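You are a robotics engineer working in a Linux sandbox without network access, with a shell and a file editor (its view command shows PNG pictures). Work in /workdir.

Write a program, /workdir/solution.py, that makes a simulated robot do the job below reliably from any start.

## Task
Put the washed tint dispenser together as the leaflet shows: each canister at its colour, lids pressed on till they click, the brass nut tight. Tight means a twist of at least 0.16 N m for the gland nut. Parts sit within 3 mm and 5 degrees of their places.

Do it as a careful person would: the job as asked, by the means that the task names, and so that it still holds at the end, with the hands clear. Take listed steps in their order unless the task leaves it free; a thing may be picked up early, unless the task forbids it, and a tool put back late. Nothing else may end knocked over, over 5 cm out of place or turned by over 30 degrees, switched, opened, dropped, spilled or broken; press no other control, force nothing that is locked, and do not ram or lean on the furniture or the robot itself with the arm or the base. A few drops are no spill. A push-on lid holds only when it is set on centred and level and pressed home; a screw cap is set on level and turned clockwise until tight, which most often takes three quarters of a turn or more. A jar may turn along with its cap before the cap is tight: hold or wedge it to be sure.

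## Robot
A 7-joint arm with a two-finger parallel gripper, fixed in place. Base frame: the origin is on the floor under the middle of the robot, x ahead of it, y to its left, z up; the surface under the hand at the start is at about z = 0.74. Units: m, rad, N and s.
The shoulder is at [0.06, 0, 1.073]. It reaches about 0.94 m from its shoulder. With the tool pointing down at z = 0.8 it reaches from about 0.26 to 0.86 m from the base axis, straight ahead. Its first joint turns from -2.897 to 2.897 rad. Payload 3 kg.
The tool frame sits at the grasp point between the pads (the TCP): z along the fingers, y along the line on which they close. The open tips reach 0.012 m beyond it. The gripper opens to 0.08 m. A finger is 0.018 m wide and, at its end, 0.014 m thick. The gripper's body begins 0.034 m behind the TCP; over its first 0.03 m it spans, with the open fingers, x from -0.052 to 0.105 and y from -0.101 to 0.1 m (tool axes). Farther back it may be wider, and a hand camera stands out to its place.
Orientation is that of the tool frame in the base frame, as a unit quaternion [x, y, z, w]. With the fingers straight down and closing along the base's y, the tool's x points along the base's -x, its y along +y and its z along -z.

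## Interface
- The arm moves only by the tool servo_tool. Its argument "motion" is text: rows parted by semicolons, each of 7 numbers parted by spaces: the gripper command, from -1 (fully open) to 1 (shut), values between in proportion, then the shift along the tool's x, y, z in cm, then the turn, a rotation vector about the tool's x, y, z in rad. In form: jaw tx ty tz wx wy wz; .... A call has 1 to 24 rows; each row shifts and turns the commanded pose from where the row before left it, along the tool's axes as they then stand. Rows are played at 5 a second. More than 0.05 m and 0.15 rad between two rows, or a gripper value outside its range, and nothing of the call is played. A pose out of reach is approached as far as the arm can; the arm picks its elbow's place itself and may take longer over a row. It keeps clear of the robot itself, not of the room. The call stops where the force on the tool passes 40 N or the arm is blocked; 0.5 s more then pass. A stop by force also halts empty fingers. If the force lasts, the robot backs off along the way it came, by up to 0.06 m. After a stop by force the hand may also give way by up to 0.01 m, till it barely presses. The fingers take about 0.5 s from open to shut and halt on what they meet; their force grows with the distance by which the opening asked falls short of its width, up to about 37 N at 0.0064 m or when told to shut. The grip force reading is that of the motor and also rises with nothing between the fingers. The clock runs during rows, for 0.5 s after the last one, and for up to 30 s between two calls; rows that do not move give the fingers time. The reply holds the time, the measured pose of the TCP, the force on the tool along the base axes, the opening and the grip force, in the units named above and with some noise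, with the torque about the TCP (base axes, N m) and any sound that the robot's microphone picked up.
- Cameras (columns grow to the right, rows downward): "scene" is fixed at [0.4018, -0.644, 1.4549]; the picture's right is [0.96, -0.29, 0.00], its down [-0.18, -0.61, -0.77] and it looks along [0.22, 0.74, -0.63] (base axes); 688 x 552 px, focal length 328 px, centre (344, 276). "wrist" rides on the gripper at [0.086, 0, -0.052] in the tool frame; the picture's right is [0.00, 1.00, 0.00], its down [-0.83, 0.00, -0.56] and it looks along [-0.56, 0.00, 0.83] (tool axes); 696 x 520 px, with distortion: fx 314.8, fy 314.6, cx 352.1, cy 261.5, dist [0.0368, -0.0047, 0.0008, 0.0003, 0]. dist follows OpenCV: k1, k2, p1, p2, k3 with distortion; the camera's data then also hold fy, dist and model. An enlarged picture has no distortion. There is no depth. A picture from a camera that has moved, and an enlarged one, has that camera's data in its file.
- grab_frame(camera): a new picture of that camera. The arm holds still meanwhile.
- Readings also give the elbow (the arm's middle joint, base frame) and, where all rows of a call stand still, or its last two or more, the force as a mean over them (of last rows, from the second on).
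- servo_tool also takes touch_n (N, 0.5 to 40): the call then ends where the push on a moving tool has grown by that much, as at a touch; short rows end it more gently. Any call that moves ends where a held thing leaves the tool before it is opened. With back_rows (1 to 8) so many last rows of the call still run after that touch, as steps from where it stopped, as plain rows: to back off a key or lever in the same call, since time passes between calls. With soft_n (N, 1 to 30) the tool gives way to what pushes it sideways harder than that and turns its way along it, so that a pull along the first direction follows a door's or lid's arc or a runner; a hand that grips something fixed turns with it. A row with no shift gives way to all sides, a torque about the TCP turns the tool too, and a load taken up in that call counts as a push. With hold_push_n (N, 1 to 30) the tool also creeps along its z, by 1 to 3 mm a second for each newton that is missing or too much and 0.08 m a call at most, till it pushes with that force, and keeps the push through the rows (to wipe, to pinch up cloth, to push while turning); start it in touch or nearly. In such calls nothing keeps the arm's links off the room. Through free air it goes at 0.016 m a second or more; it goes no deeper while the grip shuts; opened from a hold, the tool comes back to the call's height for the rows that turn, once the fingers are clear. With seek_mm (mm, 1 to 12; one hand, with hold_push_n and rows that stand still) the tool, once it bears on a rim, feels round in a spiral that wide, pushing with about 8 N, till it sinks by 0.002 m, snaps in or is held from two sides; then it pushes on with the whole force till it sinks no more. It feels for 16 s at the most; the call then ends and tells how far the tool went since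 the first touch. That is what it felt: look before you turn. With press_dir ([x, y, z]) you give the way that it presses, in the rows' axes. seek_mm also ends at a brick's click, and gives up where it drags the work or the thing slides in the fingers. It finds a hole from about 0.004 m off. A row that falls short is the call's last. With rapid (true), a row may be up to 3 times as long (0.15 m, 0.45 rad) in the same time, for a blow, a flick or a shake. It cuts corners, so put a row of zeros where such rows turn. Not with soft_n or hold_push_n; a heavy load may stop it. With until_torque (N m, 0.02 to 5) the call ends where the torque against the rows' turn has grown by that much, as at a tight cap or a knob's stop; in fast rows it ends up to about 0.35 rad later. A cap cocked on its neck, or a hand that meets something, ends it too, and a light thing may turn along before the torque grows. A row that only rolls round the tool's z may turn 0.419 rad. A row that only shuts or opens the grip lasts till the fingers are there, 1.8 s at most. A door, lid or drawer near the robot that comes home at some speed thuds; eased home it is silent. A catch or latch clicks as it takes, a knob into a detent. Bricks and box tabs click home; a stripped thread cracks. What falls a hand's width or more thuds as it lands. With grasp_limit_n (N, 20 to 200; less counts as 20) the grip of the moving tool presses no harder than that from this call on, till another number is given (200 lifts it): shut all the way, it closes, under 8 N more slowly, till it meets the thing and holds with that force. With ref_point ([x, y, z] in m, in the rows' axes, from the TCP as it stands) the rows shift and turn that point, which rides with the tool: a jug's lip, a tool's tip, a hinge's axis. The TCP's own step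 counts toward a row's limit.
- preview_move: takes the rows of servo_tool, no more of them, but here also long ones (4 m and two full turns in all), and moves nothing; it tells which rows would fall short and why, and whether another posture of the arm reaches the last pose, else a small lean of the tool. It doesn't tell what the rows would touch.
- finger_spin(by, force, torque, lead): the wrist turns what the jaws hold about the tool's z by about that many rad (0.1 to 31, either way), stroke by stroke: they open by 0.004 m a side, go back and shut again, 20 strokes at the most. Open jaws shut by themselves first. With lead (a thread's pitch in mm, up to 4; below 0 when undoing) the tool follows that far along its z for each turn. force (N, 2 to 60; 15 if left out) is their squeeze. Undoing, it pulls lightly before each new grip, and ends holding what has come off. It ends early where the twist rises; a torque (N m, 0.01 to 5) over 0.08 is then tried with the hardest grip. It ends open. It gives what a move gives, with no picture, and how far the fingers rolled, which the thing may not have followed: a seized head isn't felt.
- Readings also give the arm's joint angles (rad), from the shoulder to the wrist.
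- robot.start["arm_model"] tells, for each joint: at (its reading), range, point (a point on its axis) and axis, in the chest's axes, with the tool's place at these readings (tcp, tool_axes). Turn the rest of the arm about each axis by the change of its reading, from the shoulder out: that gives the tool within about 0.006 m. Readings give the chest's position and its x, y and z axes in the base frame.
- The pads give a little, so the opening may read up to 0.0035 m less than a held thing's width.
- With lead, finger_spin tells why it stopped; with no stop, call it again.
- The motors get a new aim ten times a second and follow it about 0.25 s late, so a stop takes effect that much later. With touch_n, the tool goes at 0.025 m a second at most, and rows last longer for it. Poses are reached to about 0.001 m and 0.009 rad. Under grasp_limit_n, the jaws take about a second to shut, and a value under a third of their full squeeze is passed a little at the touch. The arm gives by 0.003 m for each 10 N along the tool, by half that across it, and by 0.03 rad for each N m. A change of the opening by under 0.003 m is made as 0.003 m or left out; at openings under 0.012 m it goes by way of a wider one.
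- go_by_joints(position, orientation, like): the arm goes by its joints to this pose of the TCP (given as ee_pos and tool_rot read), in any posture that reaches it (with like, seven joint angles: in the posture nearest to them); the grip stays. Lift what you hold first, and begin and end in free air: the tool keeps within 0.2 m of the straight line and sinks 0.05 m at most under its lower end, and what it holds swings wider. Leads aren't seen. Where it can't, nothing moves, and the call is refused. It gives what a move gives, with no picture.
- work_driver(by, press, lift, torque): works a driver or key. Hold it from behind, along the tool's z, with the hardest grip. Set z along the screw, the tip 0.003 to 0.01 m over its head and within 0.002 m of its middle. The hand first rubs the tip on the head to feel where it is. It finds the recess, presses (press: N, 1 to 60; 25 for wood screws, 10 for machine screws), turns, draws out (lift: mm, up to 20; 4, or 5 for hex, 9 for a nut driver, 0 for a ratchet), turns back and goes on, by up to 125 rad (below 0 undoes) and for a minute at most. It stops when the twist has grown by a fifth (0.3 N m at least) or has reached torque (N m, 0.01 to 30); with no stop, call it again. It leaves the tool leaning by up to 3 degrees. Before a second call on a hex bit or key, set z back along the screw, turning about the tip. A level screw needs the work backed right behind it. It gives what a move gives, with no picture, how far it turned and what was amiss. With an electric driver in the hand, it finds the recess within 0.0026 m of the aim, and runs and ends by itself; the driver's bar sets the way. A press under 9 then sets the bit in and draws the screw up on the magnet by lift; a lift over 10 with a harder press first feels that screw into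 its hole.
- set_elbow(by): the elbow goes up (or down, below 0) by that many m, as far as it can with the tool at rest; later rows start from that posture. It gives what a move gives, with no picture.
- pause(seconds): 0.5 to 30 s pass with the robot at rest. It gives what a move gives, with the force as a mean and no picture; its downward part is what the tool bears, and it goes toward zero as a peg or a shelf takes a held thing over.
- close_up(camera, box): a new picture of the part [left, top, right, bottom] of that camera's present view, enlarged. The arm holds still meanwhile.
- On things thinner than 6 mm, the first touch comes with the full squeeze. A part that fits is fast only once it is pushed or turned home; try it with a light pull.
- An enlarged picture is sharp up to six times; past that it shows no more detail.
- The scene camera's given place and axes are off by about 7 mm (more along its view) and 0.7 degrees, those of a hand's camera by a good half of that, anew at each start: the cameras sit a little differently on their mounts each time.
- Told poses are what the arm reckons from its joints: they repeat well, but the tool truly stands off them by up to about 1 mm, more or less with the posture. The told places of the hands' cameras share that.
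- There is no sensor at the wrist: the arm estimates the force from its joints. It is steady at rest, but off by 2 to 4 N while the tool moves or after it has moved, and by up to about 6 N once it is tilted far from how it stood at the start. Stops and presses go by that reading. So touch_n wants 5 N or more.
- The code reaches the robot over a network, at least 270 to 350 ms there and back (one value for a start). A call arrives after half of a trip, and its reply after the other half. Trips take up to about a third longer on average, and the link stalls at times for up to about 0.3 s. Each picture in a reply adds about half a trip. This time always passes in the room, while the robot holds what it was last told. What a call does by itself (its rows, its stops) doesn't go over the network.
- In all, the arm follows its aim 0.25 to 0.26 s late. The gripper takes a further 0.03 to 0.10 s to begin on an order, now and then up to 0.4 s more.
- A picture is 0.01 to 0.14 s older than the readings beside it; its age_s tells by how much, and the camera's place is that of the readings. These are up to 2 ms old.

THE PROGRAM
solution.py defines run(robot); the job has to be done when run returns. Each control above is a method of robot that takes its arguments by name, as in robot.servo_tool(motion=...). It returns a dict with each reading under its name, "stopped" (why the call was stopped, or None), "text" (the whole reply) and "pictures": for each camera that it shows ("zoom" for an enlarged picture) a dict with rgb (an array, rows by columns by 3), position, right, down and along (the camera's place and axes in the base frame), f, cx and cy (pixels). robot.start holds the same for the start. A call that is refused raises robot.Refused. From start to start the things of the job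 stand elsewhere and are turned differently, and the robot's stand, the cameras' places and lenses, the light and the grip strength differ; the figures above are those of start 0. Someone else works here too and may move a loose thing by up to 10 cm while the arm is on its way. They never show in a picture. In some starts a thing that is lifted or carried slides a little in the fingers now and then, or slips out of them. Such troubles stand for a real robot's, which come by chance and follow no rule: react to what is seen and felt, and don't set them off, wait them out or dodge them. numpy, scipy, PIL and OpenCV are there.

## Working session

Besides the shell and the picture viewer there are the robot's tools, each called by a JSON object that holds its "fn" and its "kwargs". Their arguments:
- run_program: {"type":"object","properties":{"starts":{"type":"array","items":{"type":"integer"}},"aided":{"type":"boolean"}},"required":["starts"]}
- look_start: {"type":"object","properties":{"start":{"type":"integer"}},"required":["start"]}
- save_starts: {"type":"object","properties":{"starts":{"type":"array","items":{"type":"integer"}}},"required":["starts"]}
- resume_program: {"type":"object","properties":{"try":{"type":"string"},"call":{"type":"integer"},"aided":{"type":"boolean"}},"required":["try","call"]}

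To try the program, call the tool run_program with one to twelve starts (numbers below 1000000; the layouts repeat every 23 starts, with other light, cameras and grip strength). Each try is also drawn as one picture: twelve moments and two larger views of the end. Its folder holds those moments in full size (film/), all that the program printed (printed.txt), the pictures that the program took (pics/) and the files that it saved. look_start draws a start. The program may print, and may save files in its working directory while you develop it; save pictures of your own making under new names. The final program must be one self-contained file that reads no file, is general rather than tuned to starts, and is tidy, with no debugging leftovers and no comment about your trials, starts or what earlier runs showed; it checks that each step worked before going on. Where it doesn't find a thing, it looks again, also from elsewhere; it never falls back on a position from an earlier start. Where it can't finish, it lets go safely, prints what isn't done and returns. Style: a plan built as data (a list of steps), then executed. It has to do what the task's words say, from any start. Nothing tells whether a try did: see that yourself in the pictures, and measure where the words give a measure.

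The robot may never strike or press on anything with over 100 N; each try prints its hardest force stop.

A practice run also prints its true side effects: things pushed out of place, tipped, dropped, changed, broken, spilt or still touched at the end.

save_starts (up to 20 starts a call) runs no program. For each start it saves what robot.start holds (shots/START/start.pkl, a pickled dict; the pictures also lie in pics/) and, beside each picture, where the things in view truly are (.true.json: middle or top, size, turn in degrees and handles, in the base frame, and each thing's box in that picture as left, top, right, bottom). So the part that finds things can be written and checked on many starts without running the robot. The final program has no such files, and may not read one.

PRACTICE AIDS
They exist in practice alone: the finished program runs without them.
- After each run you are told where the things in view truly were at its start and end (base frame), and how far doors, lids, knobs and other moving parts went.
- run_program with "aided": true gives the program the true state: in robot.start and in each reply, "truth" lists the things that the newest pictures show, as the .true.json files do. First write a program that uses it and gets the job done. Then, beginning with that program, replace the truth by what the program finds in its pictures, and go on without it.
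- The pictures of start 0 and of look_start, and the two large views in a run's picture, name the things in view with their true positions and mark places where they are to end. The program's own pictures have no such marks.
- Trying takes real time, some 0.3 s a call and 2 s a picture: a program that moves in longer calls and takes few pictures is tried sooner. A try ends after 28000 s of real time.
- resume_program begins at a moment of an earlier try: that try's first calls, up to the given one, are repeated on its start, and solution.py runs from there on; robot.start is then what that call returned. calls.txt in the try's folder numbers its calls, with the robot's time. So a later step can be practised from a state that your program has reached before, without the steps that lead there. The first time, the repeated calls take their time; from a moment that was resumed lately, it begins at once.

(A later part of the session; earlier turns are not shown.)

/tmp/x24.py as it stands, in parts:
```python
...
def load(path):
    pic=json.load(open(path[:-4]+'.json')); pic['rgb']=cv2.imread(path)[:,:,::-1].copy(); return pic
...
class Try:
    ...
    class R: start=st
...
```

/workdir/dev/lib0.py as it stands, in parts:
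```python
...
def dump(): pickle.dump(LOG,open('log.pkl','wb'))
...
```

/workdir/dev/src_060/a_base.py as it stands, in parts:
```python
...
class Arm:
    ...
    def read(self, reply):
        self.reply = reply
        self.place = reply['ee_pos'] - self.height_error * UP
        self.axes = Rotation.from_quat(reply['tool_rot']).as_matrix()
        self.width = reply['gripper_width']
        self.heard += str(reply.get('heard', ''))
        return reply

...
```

{"fn": "run_program", "kwargs": {"starts": [57,65,66,67,68,69,70,71]}}

```text
start 57: the program ran to its end; ended at 1570 s after 883 calls; force stops 0; side effects: none; picture: runs/060_start57/film.png
truly, at the start (base frame, m): red tint canister middle [0.382, 0.614, 0.777], turned -125.0 degrees; stirring paddle middle [0.609, 0.161, 0.794], turned -92.0 degrees; yellow tint canister middle [0.51, 0.723, 0.777], turned 105.0 degrees; stirring paddle middle [0.595, 0.308, 0.794], turned 59.0 degrees; blue tint canister middle [0.445, 0.454, 0.777], turned -137.0 degrees; stirring paddle middle [0.664, 0.053, 0.794], turned 91.0 degrees; pump plunger middle [0.823, 0.251, 0.801], turned -74.0 degrees; canister lid middle [0.408, 0.523, 0.746], turned 145.0 degrees; canister lid middle [0.313, 0.564, 0.746], turned -132.0 degrees; canister lid middle [0.419, 0.347, 0.746], turned 179.0 degrees; gland nut middle [0.475, 0.233, 0.747], turned 108.0 degrees; short post middle [0.237, 0.598, 0.783], turned -45.0 degrees; short post middle [0.279, 0.64, 0.783], turned -45.0 degrees; long post middle [0.322, 0.682, 0.811], turned -45.0 degrees
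truly, at the end (base frame, m): red tint canister middle [0.568, 0.514, 0.822], turned -142.0 degrees; stirring paddle middle [0.675, 0.407, 0.844], turned 151.0 degrees; yellow tint canister middle [0.622, 0.461, 0.822], turned -109.0 degrees; stirring paddle middle [0.568, 0.514, 0.844], turned 74.0 degrees; blue tint canister middle [0.675, 0.408, 0.822], turned -122.0 degrees; stirring paddle middle [0.621, 0.46, 0.844], turned 125.0 degrees; pump plunger middle [0.726, 0.355, 0.841], turned -52.0 degrees; canister lid middle [0.622, 0.461, 0.858], turned 150.0 degrees; canister lid middle [0.675, 0.408, 0.858], turned -165.0 degrees; canister lid middle [0.568, 0.514, 0.858], turned -163.0 degrees; gland nut middle [0.726, 0.356, 0.852], turned 136.0 degrees; leaflet middle [0.838, 0.556, 0.873], turned -44.0 degrees; plunger holder middle [0.823, 0.251, 0.755], turned -74.0 degrees
truly, parts that move: light switch rocker turns from -7 (shut) to 7 (open) degrees: 7 at the start, 7 to 7 on the way, 7 at the end
paddle (yellow seat): it slipped out of the fingers
paddle (blue seat): it slipped out of the fingers

start 65: the program ran to its end; ended at 1267 s after 698 calls; force stops 0; side effects: none; picture: runs/060_start65/film.png
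truly, at the start (base frame, m): red tint canister middle [0.658, 0.113, 0.777], turned -169.0 degrees; stirring paddle middle [0.523, -0.182, 0.794], turned 57.0 degrees; yellow tint canister middle [0.891, 0.138, 0.777], turned -146.0 degrees; stirring paddle middle [0.454, -0.32, 0.794], turned -107.0 degrees; blue tint canister middle [0.764, 0.062, 0.777], turned 179.0 degrees; stirring paddle middle [0.595, -0.175, 0.794], turned 66.0 degrees; pump plunger middle [0.729, -0.386, 0.801], turned -65.0 degrees; canister lid middle [0.455, 0.149, 0.746], turned 169.0 degrees; canister lid middle [0.563, 0.028, 0.746], turned 49.0 degrees; canister lid middle [0.402, -0.034, 0.746], turned 92.0 degrees; gland nut middle [0.561, -0.083, 0.747], turned -19.0 degrees
truly, at the end (base frame, m): red tint canister middle [0.716, -0.038, 0.822], turned 176.0 degrees; stirring paddle middle [0.716, -0.113, 0.844], turned 71.0 degrees; yellow tint canister middle [0.716, -0.113, 0.822], turned 98.0 degrees; stirring paddle middle [0.715, -0.189, 0.844], turned -88.0 degrees; blue tint canister middle [0.716, -0.188, 0.822], turned -103.0 degrees; stirring paddle middle [0.715, -0.039, 0.844], turned 83.0 degrees; pump plunger middle [0.715, -0.262, 0.841], turned -56.0 degrees; canister lid middle [0.716, -0.188, 0.858], turned 170.0 degrees; canister lid middle [0.716, -0.038, 0.858], turned 57.0 degrees; canister lid middle [0.716, -0.113, 0.858], turned 129.0 degrees; gland nut middle [0.715, -0.262, 0.852], turned 8.0 degrees; leaflet middle [0.909, -0.246, 0.873], turned -92.0 degrees; plunger holder middle [0.729, -0.386, 0.755], turned -65.0 degrees
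truly, parts that move: light switch rocker turns from -7 (shut) to 7 (open) degrees: 7 at the start, 7 to 7 on the way, 7 at the end
blue canister (blue seat): it is no longer where it was
lid (yellow seat): it slipped out of the fingers

start 66: the program ran to its end; ended at 1197 s after 652 calls; force stops 0; side effects: none; picture: runs/060_start66/film.png
truly, at the start (base frame, m): red tint canister middle [0.626, 0.076, 0.777], turned -146.0 degrees; stirring paddle middle [0.39, -0.335, 0.794], turned -68.0 degrees; yellow tint canister middle [0.812, 0.014, 0.777], turned -128.0 degrees; stirring paddle middle [0.597, -0.195, 0.794], turned -16.0 degrees; blue tint canister middle [0.67, -0.006, 0.777], turned 85.0 degrees; stirring paddle middle [0.584, -0.434, 0.794], turned 143.0 degrees; pump plunger middle [0.575, -0.34, 0.801], turned -114.0 degrees; canister lid middle [0.489, 0.045, 0.746], turned 140.0 degrees; canister lid middle [0.583, -0.022, 0.746], turned 106.0 degrees; canister lid middle [0.544, -0.12, 0.746], turned 175.0 degrees; gland nut middle [0.505, -0.382, 0.747], turned -92.0 degrees; plunger holder middle [0.575, -0.34, 0.755], turned -114.0 degrees
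truly, at the end (base frame, m): red tint canister middle [0.715, -0.088, 0.822], turned 176.0 degrees; stirring paddle middle [0.715, -0.238, 0.844], turned -44.0 degrees; yellow tint canister middle [0.715, -0.164, 0.822], turned -105.0 degrees; stirring paddle middle [0.714, -0.089, 0.844], turned -5.0 degrees; blue tint canister middle [0.716, -0.238, 0.822], turned 59.0 degrees; stirring paddle middle [0.714, -0.164, 0.844], turned 176.0 degrees; pump plunger middle [0.715, -0.312, 0.841], turned -91.0 degrees; canister lid middle [0.716, -0.238, 0.858], turned 151.0 degrees; canister lid middle [0.715, -0.164, 0.858], turned 124.0 degrees; canister lid middle [0.715, -0.088, 0.858], turned -156.0 degrees; gland nut middle [0.715, -0.312, 0.852], turned -32.0 degrees; leaflet middle [0.945, -0.256, 0.873], turned -90.0 degrees; plunger holder middle [0.575, -0.34, 0.755], turned -114.0 degrees
truly, parts that move: light switch rocker turns from -7 (shut) to 7 (open) degrees: 7 at the start, 7 to 7 on the way, 7 at the end

start 67: the program ran to its end; ended at 1172 s after 658 calls; force stops 0; side effects: none; picture: runs/060_start67/film.png
truly, at the start (base frame, m): red tint canister middle [0.299, 0.605, 0.777], turned -106.0 degrees; stirring paddle middle [0.612, 0.108, 0.794], turned -96.0 degrees; yellow tint canister middle [0.45, 0.716, 0.777], turned 160.0 degrees; stirring paddle middle [0.318, 0.362, 0.794], turned 163.0 degrees; blue tint canister middle [0.403, 0.568, 0.777], turned -160.0 degrees; stirring paddle middle [0.57, 0.217, 0.794], turned -65.0 degrees; pump plunger middle [0.716, 0.308, 0.801], turned -41.0 degrees; canister lid middle [0.24, 0.527, 0.746], turned 36.0 degrees; canister lid middle [0.37, 0.453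, 0.746], turned -109.0 degrees; canister lid middle [0.517, 0.404, 0.746], turned 156.0 degrees; gland nut middle [0.559, 0.302, 0.747], turned -39.0 degrees; short post middle [0.202, 0.633, 0.783], turned -45.0 degrees; short post middle [0.244, 0.675, 0.783], turned -45.0 degrees
truly, at the end (base frame, m): red tint canister middle [0.532, 0.55, 0.822], turned -125.0 degrees; stirring paddle middle [0.638, 0.443, 0.844], turned -70.0 degrees; yellow tint canister middle [0.585, 0.496, 0.822], turned 157.0 degrees; stirring paddle middle [0.585, 0.495, 0.844], turned 152.0 degrees; blue tint canister middle [0.638, 0.443, 0.822], turned 178.0 degrees; stirring paddle middle [0.532, 0.549, 0.844], turned -40.0 degrees; pump plunger middle [0.691, 0.391, 0.841], turned -36.0 degrees; canister lid middle [0.638, 0.443, 0.858], turned 25.0 degrees; canister lid middle [0.585, 0.496, 0.858], turned -105.0 degrees; canister lid middle [0.532, 0.55, 0.858], turned 179.0 degrees; gland nut middle [0.691, 0.391, 0.852], turned -16.0 degrees; leaflet middle [0.793, 0.558, 0.873], turned -57.0 degrees; plunger holder middle [0.716, 0.308, 0.755], turned -41.0 degrees

start 68: the program ran to its end; ended at 1055 s after 613 calls; force stops 0; side effects: none; picture: runs/060_start68/film.png
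truly, at the start (base frame, m): red tint canister middle [0.845, 0.065, 0.777], turned -156.0 degrees; stirring paddle middle [0.492, 0.265, 0.794], turned 130.0 degrees; yellow tint canister middle [0.792, -0.181, 0.777], turned 26.0 degrees; stirring paddle middle [0.381, -0.055, 0.794], turned 72.0 degrees; blue tint canister middle [0.755, 0.1, 0.777], turned -74.0 degrees; stirring paddle middle [0.366, 0.243, 0.794], turned -163.0 degrees; pump plunger middle [0.442, 0.082, 0.801], turned -161.0 degrees; canister lid middle [0.856, 0.193, 0.746], turned -144.0 degrees; canister lid middle [0.569, 0.224, 0.746], turned 96.0 degrees; canister lid middle [0.542, 0.12, 0.746], turned -102.0 degrees; gland nut middle [0.445, 0.157, 0.747], turned -85.0 degrees; light switch rocker middle [0.15, -0.334, 1.193], turned to 7.0 degrees (shut -7.0, open 7.0); leaflet middle [0.492, -0.23, 0.873], turned -177.0 degrees
truly, at the end (base frame, m): red tint canister middle [0.663, -0.015, 0.822], turned -163.0 degrees; stirring paddle middle [0.587, -0.015, 0.844], turned 97.0 degrees; yellow tint canister middle [0.587, -0.016, 0.822], turned 84.0 degrees; stirring paddle middle [0.663, -0.015, 0.844], turned 106.0 degrees; blue tint canister middle [0.513, -0.016, 0.822], turned -76.0 degrees; stirring paddle middle [0.512, -0.015, 0.844], turned 154.0 degrees; pump plunger middle [0.438, -0.016, 0.841], turned 176.0 degrees; canister lid middle [0.513, -0.016, 0.858], turned -152.0 degrees; canister lid middle [0.588, -0.016, 0.859], turned 71.0 degrees; canister lid middle [0.663, -0.015, 0.858], turned -126.0 degrees; gland nut middle [0.438, -0.015, 0.854], turned -108.0 degrees; plunger holder middle [0.442, 0.082, 0.755], turned -161.0 degrees; leaflet middle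 [0.492, -0.23, 0.873], turned -177.0 degrees
truly, parts that move: light switch rocker turns from -7 (shut) to 7 (open) degrees: 7 at the start, 7 to 7 on the way, 7 at the end

start 69: the program ran to its end; ended at 1454 s after 883 calls; force stops 0; side effects: none; picture: runs/060_start69/film.png
truly, at the start (base frame, m): red tint canister middle [0.372, 0.68, 0.777], turned -136.0 degrees; stirring paddle middle [0.534, 0.246, 0.794], turned -114.0 degrees; yellow tint canister middle [0.526, 0.726, 0.777], turned -59.0 degrees; stirring paddle middle [0.607, 0.174, 0.794], turned 129.0 degrees; blue tint canister middle [0.459, 0.591, 0.777], turned -51.0 degrees; stirring paddle middle [0.624, 0.392, 0.794], turned 119.0 degrees; pump plunger middle [0.797, 0.285, 0.801], turned -48.0 degrees; canister lid middle [0.324, 0.446, 0.746], turned -103.0 degrees; canister lid middle [0.469, 0.309, 0.746], turned 113.0 degrees; canister lid middle [0.506, 0.423, 0.746], turned 40.0 degrees; gland nut middle [0.466, 0.48, 0.747], turned -33.0 degrees; short post middle [0.237, 0.668, 0.783], turned -45.0 degrees; short post middle [0.279, 0.711, 0.783], turned -45.0 degrees; long post middle [0.322, 0.753, 0.811], turned -45.0 degrees; post holder middle [0.301, 0.732, 0.75], turned -45.0 degrees; long post middle [0.364, 0.795, 0.811], turned -45.0 degrees
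truly, at the end (base frame, m): red tint canister middle [0.567, 0.584, 0.822], turned -153.0 degrees; yellow tint canister middle [0.443, 0.787, 0.765], turned 46.0 degrees; blue tint canister middle [0.459, 0.591, 0.777], turned -51.0 degrees; canister lid middle [0.324, 0.446, 0.746], turned -103.0 degrees; canister lid middle [0.506, 0.423, 0.746], turned 40.0 degrees; gland nut middle [0.466, 0.48, 0.747], turned -33.0 degrees; long post middle [0.364, 0.796, 0.811], turned -45.0 degrees; long post middle [0.322, 0.753, 0.811], turned -45.0 degrees; short post middle [0.279, 0.711, 0.783], turned -45.0 degrees; post holder middle [0.3, 0.732, 0.75], turned -45.0 degrees; short post middle [0.237, 0.668, 0.783], turned -45.0 degrees; header sign middle [0.41, 0.926, 0.78], turned -45.0 degrees; leaflet middle [0.86, 0.586, 0.873], turned -52.0 degrees; post cap middle [0.309, 0.865, 0.749], turned 135.0 degrees; post cap middle [0.343, 0.899, 0.749], turned 135.0 degrees; sign holder middle [0.41, 0.926, 0.748], turned -45.0 degrees
yellow canister (yellow seat): it slipped out of the fingers
yellow canister (yellow seat): it was not found
yellow canister (yellow seat): it was not found
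yellow canister (yellow seat): there is no room to take it
yellow canister (yellow seat): there is no room to take it
yellow canister (yellow seat): there is no room to take it
yellow canister (yellow seat): there is no room to take it
yellow canister (yellow seat): there is no room to take it
yellow canister (yellow seat): there is no room to take it
yellow canister (yellow seat): there is no room to take it
Stopped: it failed again and again. Not done: yellow canister (yellow seat), blue canister (blue seat), paddle (red seat), paddle (yellow seat), paddle (blue seat), lid (red seat), lid (yellow seat), lid (blue seat), plunger (barrel seat), nut (barrel seat).

start 70: the program ran to its end; ended at 1081 s after 619 calls; force stops 0; side effects: none; picture: runs/060_start70/film.png
truly, at the start (base frame, m): red tint canister middle [0.551, 0.039, 0.777], turned -52.0 degrees; stirring paddle middle [0.588, -0.335, 0.794], turned -113.0 degrees; yellow tint canister middle [0.728, 0.082, 0.777], turned -104.0 degrees; stirring paddle middle [0.527, -0.257, 0.794], turned 62.0 degrees; blue tint canister middle [0.555, -0.062, 0.777], turned 73.0 degrees; stirring paddle middle [0.67, -0.43, 0.794], turned -175.0 degrees; pump plunger middle [0.757, -0.325, 0.801], turned -68.0 degrees; canister lid middle [0.48, 0.145, 0.746], turned -160.0 degrees; canister lid middle [0.45, -0.027, 0.746], turned 160.0 degrees; canister lid middle [0.442, -0.195, 0.746], turned -152.0 degrees; gland nut middle [0.601, -0.149, 0.747], turned 105.0 degrees
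truly, at the end (base frame, m): red tint canister middle [0.715, -0.039, 0.822], turned -59.0 degrees; stirring paddle middle [0.714, -0.038, 0.844], turned -84.0 degrees; yellow tint canister middle [0.716, -0.113, 0.822], turned -97.0 degrees; stirring paddle middle [0.714, -0.113, 0.844], turned 80.0 degrees; blue tint canister middle [0.715, -0.188, 0.822], turned 94.0 degrees; stirring paddle middle [0.714, -0.188, 0.844], turned -179.0 degrees; pump plunger middle [0.715, -0.262, 0.841], turned -54.0 degrees; canister lid middle [0.715, -0.188, 0.858], turned -157.0 degrees; canister lid middle [0.716, -0.113, 0.858], turned -176.0 degrees; canister lid middle [0.715, -0.039, 0.858], turned -113.0 degrees; gland nut middle [0.715, -0.262, 0.852], turned 151.0 degrees; plunger holder middle [0.757, -0.325, 0.755], turned -68.0 degrees; leaflet middle [0.925, -0.112, 0.873], turned -92.0 degrees

start 71: the program ran to its end; ended at 1145 s after 638 calls; force stops 0; side effects: none; picture: runs/060_start71/film.png
truly, at the start (base frame, m): red tint canister middle [0.4, 0.729, 0.777], turned -30.0 degrees; stirring paddle middle [0.554, 0.125, 0.794], turned -37.0 degrees; yellow tint canister middle [0.35, 0.602, 0.777], turned -31.0 degrees; stirring paddle middle [0.771, 0.347, 0.794], turned 109.0 degrees; blue tint canister middle [0.412, 0.524, 0.777], turned -19.0 degrees; stirring paddle middle [0.633, 0.349, 0.794], turned -152.0 degrees; pump plunger middle [0.695, 0.288, 0.801], turned -7.0 degrees; canister lid middle [0.297, 0.444, 0.746], turned -33.0 degrees; canister lid middle [0.363, 0.293, 0.746], turned -93.0 degrees; canister lid middle [0.538, 0.447, 0.746], turned 142.0 degrees; gland nut middle [0.509, 0.349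, 0.747], turned 122.0 degrees; short post middle [0.202, 0.633, 0.783], turned -45.0 degrees; short post middle [0.244, 0.675, 0.783], turned -45.0 degrees; long post middle [0.286, 0.718, 0.811], turned -45.0 degrees; post holder middle [0.265, 0.697, 0.75], turned -45.0 degrees; long post middle [0.329, 0.76, 0.811], turned -45.0 degrees
truly, at the end (base frame, m): red tint canister middle [0.533, 0.55, 0.822], turned -68.0 degrees; stirring paddle middle [0.638, 0.443, 0.844], turned -11.0 degrees; yellow tint canister middle [0.586, 0.496, 0.822], turned -37.0 degrees; stirring paddle middle [0.586, 0.495, 0.844], turned 164.0 degrees; blue tint canister middle [0.639, 0.444, 0.822], turned 0.0 degrees; stirring paddle middle [0.533, 0.549, 0.844], turned -74.0 degrees; pump plunger middle [0.691, 0.391, 0.841], turned 16.0 degrees; canister lid middle [0.586, 0.496, 0.858], turned -29.0 degrees; canister lid middle [0.639, 0.444, 0.858], turned -77.0 degrees; canister lid middle [0.533, 0.55, 0.858], turned -159.0 degrees; gland nut middle [0.691, 0.391, 0.852], turned 138.0 degrees; leaflet middle [0.795, 0.557, 0.873], turned -45.0 degrees; plunger holder middle [0.695, 0.288, 0.755], turned -7.0 degrees
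truly, parts that move: light switch rocker turns from -7 (shut) to 7 (open) degrees: 7 at the start, 7 to 7 on the way, 7 at the end
```

```bash
cd /workdir; sed -n '/===== nut/,$p' runs/060_start68/log.txt | cut -c1-190; echo; sed -n '/===== nut/,$p' runs/060_start70/log.txt | cut -c1-190
```

```text
514 ===== nut barrel
518 grip [446.1 156.6 740.5] cost 0.01 h0.017 o0.049 t0.0 turn 0.5 0.5
522 locate 0.969 [-0.6 -0.6 0.0] 0.0000 0.0000
527 locate 0.967 [0.2 -0.6 0.0] 0.0000 0.0000
530 gripped 0.0343 <0.8 -0.2 -17.2 t-0.001>
533 watch 0.0343 <1.0 -0.3 -17.5 t0.000> 0.984 [0.98, 0.98, 0.23, 0.18, 0.27, 0.3]
537 watch 0.0343 <1.2 0.2 -17.2 t-0.002> 1.000 [1.0, 0.28, 0.26, 0.23, 0.34, 0.35]
537 target 0.642 [0.5 -0.1 -0.1]
540 watch 0.0343 <1.0 0.2 -17.7 t-0.001> 1.000 [1.0, 1.0, 0.18, 0.2, 0.3, 0.32]
540 target 0.595 [0.5 -0.2 -0.2]
545 miss 5 [-0.1 0.1 -113.8]
549 miss 3 [0.0 -0.1 -72.6]
551 lower 0.0001 [0.0 0.3 -66.1] [1.3, 0.5, -0.7]
552 swing 0.0000 0.967 -0.933
561 stroke 0.291 1 0.0343 34.500 [-0.2 -0.4 -0.3] [2.6, 1.8, 0.9] [0.04, 0.32, 0.11]
566 stroke 2.191 0 0.0355 35.200 [0.3 -1.3 0.1] [1.0, -3.9, 1.4] [-0.05, 0.36, 0.02]
571 stroke 3.659 1 0.0343 34.900 [-0.1 -0.6 -0.3] [2.9, 2.9, 0.6] [-0.19, 0.4, -0.02]
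576 stroke 5.559 0 0.0343 35.000 [-0.4 -0.5 -0.9] [1.4, -2.7, -1.2] [0.01, 0.2, -0.11]
581 stroke 6.868 1 0.0351 34.200 [0.8 -0.9 -0.6] [2.9, 1.9, 1.0] [-0.1, 0.45, 0.02]
586 stroke 8.768 0 0.0343 34.700 [0.2 -0.9 -0.2] [0.1, -1.8, -0.2] [-0.08, 0.25, 0.0]
591 stroke 10.307 1 0.0351 34.800 [0.0 -0.6 -0.6] [1.7, -0.4, -1.5] [0.24, 0.29, -0.14]
596 stroke 10.440 2 0.0351 34.900 [0.0 -0.4 0.4] [1.5, 2.1, -0.5] [-0.03, 0.27, -0.21]
601 stroke 12.247 3 0.0343 35.300 [-0.1 -0.5 -1.3] [0.5, 0.3, 1.6] [0.09, 0.24, 0.01]
606 stroke 12.500 4 0.0351 34.800 [0.7 0.2 0.1] [3.4, 0.8, -1.1] [-0.01, 0.37, -0.15]
611 sits 0.888 [-0.1 -0.2 2.0]

500 ===== nut barrel
503 grip [600.7 -150.0 740.5] cost 0.02 h0.017 o0.049 t0.0 turn 0.4 1.2
507 locate 0.937 [-0.1 0.0 0.0] 0.0000 0.0000
512 locate 0.845 [-0.1 0.2 0.0] 0.0000 0.0000
515 gripped 0.0350 <-0.3 0.5 -16.4 t0.002>
518 watch 0.0350 <-0.2 -0.2 -16.6 t0.001> 0.954 [0.95, 0.75, 0.31, 0.26, 0.37, 0.35]
522 watch 0.0350 <0.2 -0.1 -17.0 t0.002> 0.944 [0.94, 0.25, 0.33, 0.33, 0.38, 0.38]
522 target 0.485 [-0.1 0.8 -0.0]
525 watch 0.0350 <0.0 -0.1 -17.2 t-0.001> 0.950 [0.95, 0.76, 0.31, 0.3, 0.43, 0.42]
525 target 0.497 [-0.1 0.9 -0.1]
535 miss 9 [-0.5 0.1 -113.8]
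539 miss 3 [0.1 0.1 -72.1]
541 lower -0.0001 [0.4 0.0 -65.9] [1.7, 1.6, -1.8]
542 swing 0.0000 2.917 1.017
552 stroke 1.900 0 0.0354 30.000 [-0.1 0.3 -0.9] [0.8, 2.2, -4.9] [-0.29, 0.16, -0.11]
557 stroke 3.800 0 0.0344 30.100 [-0.0 0.1 -1.4] [1.9, -1.1, -4.0] [0.04, 0.3, -0.13]
562 stroke 5.700 0 0.0352 29.800 [-0.3 0.1 0.0] [1.9, 0.2, -3.1] [-0.02, 0.18, -0.1]
567 stroke 7.600 0 0.0350 30.100 [-0.4 0.0 -0.4] [-3.1, 4.7, -0.4] [-0.04, 0.34, -0.08]
572 stroke 9.500 0 0.0346 29.800 [-0.2 0.3 -1.7] [2.4, 1.1, -5.0] [-0.06, 0.36, -0.15]
577 stroke 11.400 0 0.0354 29.900 [-0.3 0.2 -1.6] [0.9, 4.7, -1.1] [-0.06, 0.25, -0.09]
582 stroke 13.300 0 0.0344 30.000 [-0.4 0.4 -0.8] [1.2, 1.4, -4.1] [0.01, 0.2, -0.09]
587 stroke 15.200 0 0.0350 29.900 [-0.5 -0.2 -0.5] [-2.4, 1.8, -3.0] [-0.15, 0.37, -0.04]
592 stroke 17.100 0 0.0352 30.000 [-0.2 0.2 -0.9] [-3.6, -0.3, -2.3] [0.06, 0.25, -0.06]
597 stroke 18.671 1 0.0342 30.400 [-0.3 0.1 -0.3] [0.4, 0.1, -4.0] [-0.09, 0.26, -0.08]
602 stroke 18.774 2 0.0342 30.000 [0.2 0.3 0.4] [1.7, 2.4, -1.9] [-0.21, 0.3, -0.41]
607 stroke 18.894 3 0.0342 29.200 [-0.0 0.6 0.0] [2.5, 1.5, 1.2] [0.01, 0.32, -0.33]
612 stroke 19.051 4 0.0342 28.200 [0.2 0.2 0.2] [-1.3, 1.6, 0.2] [-0.25, -0.01, -0.3]
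617 sits 0.840 [-0.1 0.5 -0.0]
```

```bash
cd /workdir; sed -n '/===== yellow/,$p' runs/060_start69/log.txt | awk '/stray/{ if ($8+0>0.42) print; next} {print}' | cut -c1-150 | awk '!s[$0]++' | head -70
```

```text
109 ===== yellow canister yellow
112 gapes yellow canister 0.0000 0.990
112 gapes blue canister 0.0000 1.386
112 grip [527.4 724.2 740.5] cost 0.10 h0.062 o0.064 t-0.4 turn 3.1 -1.4
117 locate 0.973 [0.2 0.4 0.0] 0.0000 0.0000
121 locate 0.935 [-0.2 0.2 0.0] 0.0000 0.0000
124 gripped 0.0500 <-0.2 0.1 -62.6 t-0.402>
127 watch 0.0500 <-0.4 0.3 -62.9 t-0.403> 0.920 [0.92, 0.91, 0.5, 0.52, 0.49, 0.46]
129 HEARD thud
129 TROUBLE it slipped out of the fingers [478.0 674.0 977.2]
137 gapes blue canister 0.0000 1.380
137 gapes blue canister 3.142 1.381
137 gapes blue canister 0.0000 1.379
142 sits 0.261 [-0.4 0.0 0.2]
145 sits 0.286 [-0.1 0.1 -4.0]
148 sits 0.201 [0.5 0.4 0.1]
151 sits 0.215 [0.2 0.1 -1.3]
151 ===== yellow canister yellow
161 gapes blue canister 0.0000 1.319
168 gapes blue canister 0.0000 1.434
171 gapes blue canister 0.0000 1.471
174 gapes blue canister 0.0000 1.374
177 gapes blue canister 0.0000 1.515
180 gapes blue canister 0.0000 1.692
201 gapes blue canister 0.0000 1.673
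204 gapes blue canister 0.0000 1.454
204 gapes yellow canister 3.142 -0.0967
204 gapes blue canister 3.142 1.440
210 gapes blue canister 0.0000 1.454
219 gapes blue canister 0.0000 1.281
225 gapes blue canister 0.0000 1.419
228 gapes blue canister 0.0000 1.415
228 gapes blue canister 0.0000 1.414
231 gapes blue canister 0.0000 1.336
234 gapes blue canister 0.0000 1.487
237 gapes blue canister 0.0000 1.674
252 gapes red canister 3.142 0.579
258 gapes blue canister 0.0000 1.740
258 gapes blue canister 3.142 1.735
261 gapes blue canister 0.0000 1.413
261 gapes yellow canister 3.142 -0.109
266 gapes blue canister 0.0000 1.435
266 gapes blue canister 0.0000 1.434
277 gapes blue canister 0.0000 1.300
281 gapes blue canister 0.0000 1.228
284 gapes blue canister 0.0000 1.426
287 gapes blue canister 0.0000 1.474
290 gapes blue canister 0.0000 1.370
293 gapes blue canister 0.0000 1.509
296 gapes blue canister 0.0000 1.695
317 gapes blue canister 0.0000 1.652
320 gapes blue canister 0.0000 1.386
320 gapes yellow canister 3.142 -0.0853
326 gapes blue canister 0.0000 1.425
335 gapes blue canister 0.0000 1.328
341 gapes blue canister 0.0000 1.478
344 gapes blue canister 0.0000 1.431
347 gapes blue canister 0.0000 1.311
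347 gapes blue canister 0.0000 1.312
350 gapes blue canister 0.0000 1.534
353 gapes blue canister 0.0000 1.642
374 gapes blue canister 0.0000 1.721
374 gapes blue canister 3.142 1.730
377 gapes blue canister 0.0000 1.452
377 gapes yellow canister 3.142 -0.103
382 gapes blue canister 0.0000 1.437
382 TROUBLE it was not found [375.8 622.8 1030.4]
388 gapes blue canister 0.0000 1.427
393 sits 0.256 [-0.3 0.1 -0.0]
396 sits 0.308 [0.6 0.9 -5.4]
```

```bash
cd /workdir; cat > dev/n1.py <<'EOF'
import pickle,glob,re,numpy as np,sys
from scipy.spatial.transform import Rotation as R
rows=[]
for f in sorted(glob.glob('runs/0[3-9]*/log.pkl')):
    d=pickle.load(open(f,'rb')); P=d['replies']; run=f.split('/')[1]
    idx=[i for i,r in enumerate(P) if 'until_torque' in r[1]]
    if not idx: continue
    S=[]
    for i in idx:
        if i+1>=len(P): continue
        a,b,c=P[i-1][2],P[i][2],P[i+1][2]
        turn=-(R.from_quat(b['tool_rot'])*R.from_quat(a['tool_rot']).inv()).as_rotvec()[2]
        S.append((turn,'torque' in str(b['stopped']),a['ft_torque'][2],b['ft_torque'][2],c['ft_torque'][2]))
    log=open(f.replace('.pkl','.txt')).read(); m=re.findall(r'sits (\S+) \[(\S+) (\S+) (\S+)\]',log.split('stroke')[-1])
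    rows.append((run,np.array(S,float),m))
    S=np.array(S,float)
    print(run,'thr',P[idx[0]][1]['until_torque'],'n',len(S),'turn %.1f'%S[:,0].sum(),'z',m[0][3] if m else None,''.join('.' if not s[1] else 's' if s[0]<0.45 else 'L' for s in S),' '.join('%.2f/%.2f'%(s[3],s[3]-s[4]) for s in S[-3:]))
pickle.dump(rows,open('/tmp/strokes.pkl','wb'))
EOF
python dev/n1.py | cut -c1-120
```

```text
030_start13 thr 0.25 n 14 turn 19.3 z -0.2 .......L..Lsss -0.16/-0.18 -0.28/-0.24 -0.20/-0.14
030_start15 thr 0.25 n 13 turn 19.8 z -0.2 .........Lsss -0.05/-0.18 -0.10/-0.18 -0.05/-0.11
030_start3 thr 0.25 n 26 turn 28.0 z -1.9 ................L......... -0.04/0.06 0.07/0.00 0.19/0.00
030_start5 thr 0.25 n 25 turn 19.1 z -1.2 ...L..L..............sLss -0.20/0.07 -0.18/0.00 -0.22/0.01
030_start9 thr 0.25 n 22 turn 18.8 z -1.1 ...L.........L..s.Lsss -0.12/-0.10 -0.18/-0.29 -0.04/0.01
032_start11 thr 0.25 n 13 turn 19.1 z 0.7 .........Lsss -0.17/-0.14 -0.40/-0.22 -0.36/-0.22
032_start12 thr 0.25 n 15 turn 19.0 z 0.3 ...L.L..L..Lsss -0.24/-0.18 -0.17/-0.17 -0.25/-0.19
032_start18 thr 0.25 n 14 turn 19.6 z -0.2 ...L......Lsss -0.26/-0.29 -0.18/-0.21 -0.16/-0.05
032_start19 thr 0.25 n 14 turn 19.1 z -0.8 .......L..ssss -0.16/-0.26 -0.12/-0.21 -0.14/-0.14
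032_start21 thr 0.25 n 13 turn 19.2 z -0.1 .........Lsss -0.10/-0.14 -0.16/-0.21 -0.27/-0.21
032_start7 thr 0.25 n 16 turn 19.1 z 0.1 ..s...L.L.s.ssss -0.18/-0.13 0.03/-0.14 -0.11/-0.07
035_start14 thr 0.25 n 13 turn 18.9 z 0.5 .........Lsss -0.15/-0.10 -0.19/-0.16 -0.21/-0.17
035_start22 thr 0.25 n 18 turn 19.0 z 0.1 Lss....s.ss...Lsss -0.20/-0.05 -0.44/-0.26 -0.13/-0.12
035_start25 thr 0.25 n 13 turn 19.1 z 0.3 .........Lsss -0.18/-0.14 -0.20/-0.11 -0.28/-0.11
035_start27 thr 0.25 n 14 turn 19.6 z 0.7 ...s......Lsss 0.19/-0.15 -0.03/-0.15 -0.18/-0.22
035_start29 thr 0.25 n 14 turn 19.2 z 0.2 .......L..Lsss -0.32/-0.25 -0.23/-0.24 -0.01/0.02
035_start31 thr 0.25 n 31 turn 19.0 z -0.8 L...s...................s..ssss 0.13/-0.08 -0.08/-0.13 -0.19/-0.16
036_start17 thr 0.25 n 15 turn 19.1 z -1.2 ..s....Ls..LLss -0.22/-0.20 -0.06/-0.23 -0.25/-0.20
036_start23 thr 0.25 n 13 turn 19.0 z -1.2 .........Lsss 0.00/-0.05 -0.06/-0.09 -0.08/-0.24
042_start24 thr 0.25 n 13 turn 19.2 z -0.7 .........Lsss -0.35/-0.24 -0.26/-0.23 -0.33/-0.19
042_start26 thr 0.25 n 186 turn 203.3 z None ...............................L...................................s.......
042_start28 thr 0.25 n 28 turn 19.2 z -0.5 .LL.L...Ls.L..L..LL...L.ssss -0.12/-0.22 -0.30/-0.25 -0.12/-0.24
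042_start30 thr 0.25 n 14 turn 20.0 z -0.0 ..........Lsss -0.44/-0.25 -0.34/-0.14 -0.32/-0.25
042_start32 thr 0.25 n 21 turn 19.8 z -0.7 .................sLss -0.15/-0.14 -0.08/-0.08 -0.07/-0.05
042_start33 thr 0.25 n 17 turn 19.1 z -0.1 ..L..sL.ss.L.ssss 0.02/-0.02 -0.16/-0.29 0.08/-0.09
043_start26 thr 0.25 n 22 turn 19.4 z -0.6 L...............L.ssss -0.39/-0.21 -0.40/-0.33 -0.21/-0.21
043_start34 thr 0.25 n 16 turn 19.1 z -0.1 ..LL.L.L....ssss -0.31/-0.27 -0.12/-0.21 -0.27/-0.20
043_start35 thr 0.25 n 15 turn 19.2 z 0.6 L....L.L...Lsss -0.34/-0.25 -0.37/-0.17 -0.33/-0.24
044_start36 thr 0.25 n 13 turn 19.5 z -0.1 .........Lsss -0.24/-0.12 -0.26/-0.13 -0.02/-0.05
045_start36 thr 0.25 n 13 turn 18.8 z -0.1 .........Lsss -0.27/-0.22 -0.24/-0.14 -0.13/-0.12
047_start37 thr 0.25 n 13 turn 18.8 z -0.4 ....L.LL.LLss 0.19/-0.06 -0.09/-0.17 0.00/-0.21
047_start38 thr 0.25 n 15 turn 19.1 z 0.1 ........Ls.ssss -0.02/-0.06 -0.21/-0.16 -0.25/-0.26
047_start39 thr 0.25 n 12 turn 19.1 z -0.5 ........LLss -0.20/-0.23 -0.12/-0.24 -0.33/-0.26
047_start40 thr 0.25 n 16 turn 19.1 z -0.1 ....sL.s.L..LLss -0.35/-0.22 -0.32/-0.09 0.03/0.03
047_start41 thr 0.25 n 15 turn 19.3 z -0.1 ...LL.L....ssss -0.19/-0.24 -0.25/-0.16 -0.28/-0.34
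047_start43 thr 0.25 n 13 turn 19.0 z 0.1 ..L......Lsss 0.13/0.01 -0.27/-0.25 -0.34/-0.25
047_start44 thr 0.25 n 13 turn 19.0 z 0.1 L........LLss 0.07/-0.13 0.11/0.01 -0.06/-0.04
049_start12 thr 0.25 n 14 turn 18.8 z -0.3 .......L..Lsss -0.14/-0.06 -0.11/-0.06 -0.26/-0.16
049_start17 thr 0.25 n 17 turn 18.8 z 0.1 .L.ss.L..LsL.Lsss -0.01/-0.11 -0.18/-0.25 0.15/0.02
049_start23 thr 0.25 n 14 turn 19.4 z 0.1 ....L.....Lsss 0.10/-0.17 0.03/-0.15 0.08/-0.01
049_start33 thr 0.25 n 13 turn 19.0 z 0.3 ......L..sLss 0.29/-0.02 0.08/-0.08 -0.07/-0.13
049_start9 thr 0.25 n 25 turn 18.8 z -1.0 .L.LLs..s........L.s.Lsss -0.20/-0.22 0.01/0.02 -0.11/0.02
056_start45 thr 0.25 n 14 turn 19.0 z -0.5 ...LL.L...Lsss -0.18/-0.14 -0.24/-0.13 -0.10/-0.06
056_start46 thr 0.25 n 15 turn 19.0 z -0.0 .L...L..sL.LLss -0.03/-0.23 -0.19/-0.36 -0.08/-0.13
056_start47 thr 0.25 n 13 turn 19.3 z -0.4 .........Lsss -0.28/-0.24 -0.18/-0.24 -0.23/-0.24
056_start48 thr 0.25 n 15 turn 19.0 z 0.4 ....s..L...Lsss -0.04/-0.19 -0.25/-0.18 -0.25/-0.28
056_start49 thr 0.25 n 22 turn 18.8 z -0.1 s...s.............Lsss -0.28/-0.28 -0.31/-0.26 -0.38/-0.24
056_start50 thr 0.25 n 15 turn 19.1 z 0.3 ....L...LL.Lsss 0.00/-0.06 -0.15/-0.26 -0.21/-0.27
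056_start51 thr 0.25 n 25 turn 19.6 z -0.2 .....s....L..........Lsss -0.44/-0.29 -0.23/-0.13 -0.21/-0.01
056_start52 thr 0.25 n 14 turn 19.1 z 0.3 .......L..ssss -0.25/-0.22 -0.13/-0.25 -0.19/-0.23
056_start53 thr 0.25 n 15 turn 19.1 z -0.6 L..L....L..Lsss 0.02/-0.13 0.05/0.00 -0.03/-0.10
056_start54 thr 0.25 n 35 turn 19.1 z 0.1 ..........L....................ssss 0.01/-0.04 -0.29/-0.17 -0.17/0.00
057_start12 thr 0.25 n 15 turn 18.9 z 0.3 ....s.sL...Lsss -0.26/-0.10 -0.29/-0.22 -0.15/-0.02
057_start14 thr 0.25 n 13 turn 19.1 z 0.1 .........Lsss -0.30/-0.15 -0.41/-0.27 -0.17/-0.16
057_start17 thr 0.25 n 15 turn 18.9 z 0.0 ......ss...Lsss -0.19/-0.14 -0.09/-0.19 -0.05/-0.22
057_start22 thr 0.25 n 14 turn 18.8 z 0.0 ..s.......Lsss -0.07/0.04 0.22/0.13 0.06/0.01
057_start42 thr 0.25 n 14 turn 19.1 z -0.0 .......s..Lsss -0.20/-0.25 -0.21/-0.18 -0.16/-0.08
057_start9 thr 0.25 n 22 turn 19.1 z -1.0 .L......L....s....LLss 0.00/-0.09 -0.21/-0.26 -0.12/-0.09
058_start36 thr 0.25 n 13 turn 19.4 z -0.2 .........Lsss -0.28/-0.19 -0.37/-0.19 -0.06/-0.01
060_start57 thr 0.25 n 18 turn 19.3 z -0.6 ....Ls.L.s.LL.ssss -0.51/-0.24 -0.29/-0.14 -0.50/-0.26
060_start65 thr 0.25 n 14 turn 19.0 z -0.5 ....L.....Lsss -0.18/-0.20 -0.28/-0.26 -0.17/-0.13
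060_start66 thr 0.25 n 13 turn 19.4 z -0.1 .........Lsss -0.31/-0.21 -0.23/-0.22 -0.09/-0.20
060_start67 thr 0.25 n 15 turn 19.1 z 0.1 ....s....s.Lsss 0.16/-0.07 -0.01/-0.17 -0.06/-0.03
060_start68 thr 0.25 n 10 turn 12.5 z 2.0 s.L.L.LsLs -0.21/0.00 0.01/-0.03 -0.15/0.01
060_start70 thr 0.25 n 13 turn 19.1 z -0.0 .........Lsss -0.41/-0.20 -0.33/-0.25 -0.30/-0.30
060_start71 thr 0.25 n 14 turn 19.2 z -0.9 ..L.L.....Lsss -0.12/-0.17 -0.03/-0.08 -0.04/0.00
```

```bash
cd /workdir; cat > dev/n2.py <<'EOF'
import pickle,numpy as np
np.set_printoptions(precision=2,suppress=True,linewidth=170)
rows=[r for r in pickle.load(open('/tmp/strokes.pkl','rb')) if 18<r[1][:,0].sum()<21]
last=np.array([r[1][-4:,0] for r in rows]); cum=np.array([np.cumsum(r[1][:,0])[-4:] for r in rows])
for k in range(4): print('stroke',k-4,np.percentile(last[:,k],[0,10,50,90,97,100]),'cum',np.percentile(cum[:,k],[0,10,50,90,100]))
F=np.vstack([r[1][np.cumsum(r[1][:,0])<17.8] for r in rows]); print(len(F),'false',F[:,1].mean(), np.sort(F[F[:,1]>0,0]))
z=np.array([float(r[2][0][3]) for r in rows if r[2]]); print(np.sort(z))
EOF
python dev/n2.py; grep -h "sits" runs/030_start3/log.txt | tail -2; cat runs/030_start3/printed.txt | head -3; grep -h swing runs/0[56]*/log.txt | awk '{print $3}' | sort | uniq -c
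```

```text
stroke -4 [0.05 0.24 0.98 1.7  1.8  1.89] cum [16.88 18.13 18.72 18.91 19.78]
stroke -3 [0.03 0.03 0.13 0.79 1.78 1.84] cum [18.57 18.68 18.88 19.08 19.81]
stroke -2 [0.   0.03 0.09 0.25 0.34 0.44] cum [18.71 18.79 18.99 19.26 19.9 ]
stroke -1 [0.   0.02 0.09 0.26 0.36 0.39] cum [18.79 18.83 19.09 19.51 20.01]
746 false 0.17560321715817695 [0.07 0.07 0.07 0.1  0.11 0.13 0.14 0.15 0.17 0.19 0.21 0.21 0.22 0.22 0.22 0.22 0.23 0.25 0.26 0.26 0.27 0.29 0.29 0.3  0.31 0.31 0.32 0.33 0.33 0.33 0.34 0.35 0.37
 0.38 0.38 0.38 0.41 0.41 0.41 0.43 0.43 0.43 0.44 0.46 0.46 0.46 0.46 0.46 0.5  0.5  0.51 0.51 0.51 0.54 0.55 0.55 0.56 0.56 0.58 0.58 0.58 0.58 0.6  0.62 0.62 0.63
 0.63 0.63 0.64 0.64 0.66 0.66 0.66 0.67 0.67 0.67 0.68 0.68 0.69 0.69 0.72 0.74 0.74 0.75 0.78 0.8  0.84 0.85 0.85 0.87 0.88 0.92 0.93 0.93 0.94 0.95 0.95 1.01 1.02
 1.05 1.06 1.06 1.09 1.09 1.11 1.14 1.18 1.18 1.19 1.3  1.3  1.31 1.33 1.34 1.38 1.42 1.46 1.48 1.56 1.6  1.64 1.64 1.67 1.67 1.71 1.73 1.79 1.83 1.84 1.84 1.9 ]
[-1.2 -1.2 -1.2 -1.1 -1.  -1.  -0.9 -0.8 -0.8 -0.7 -0.7 -0.6 -0.6 -0.6 -0.5 -0.5 -0.5 -0.5 -0.4 -0.4 -0.3 -0.2 -0.2 -0.2 -0.2 -0.2 -0.1 -0.1 -0.1 -0.1 -0.1 -0.1 -0.1
 -0.1 -0.1 -0.   0.   0.   0.  -0.  -0.   0.1  0.1  0.1  0.1  0.1  0.1  0.1  0.1  0.1  0.1  0.2  0.3  0.3  0.3  0.3  0.3  0.3  0.4  0.5  0.6  0.7  0.7]
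988 sits 0.260 [0.6 -0.3 -0.1]
991 sits 0.315 [-0.1 0.7 0.3]
nut (barrel seat): it does not get tight
nut (barrel seat): it was not found
nut (barrel seat): it was not found
     20 0.0000
      2 0.1000
      1 0.200
      1 0.300
```

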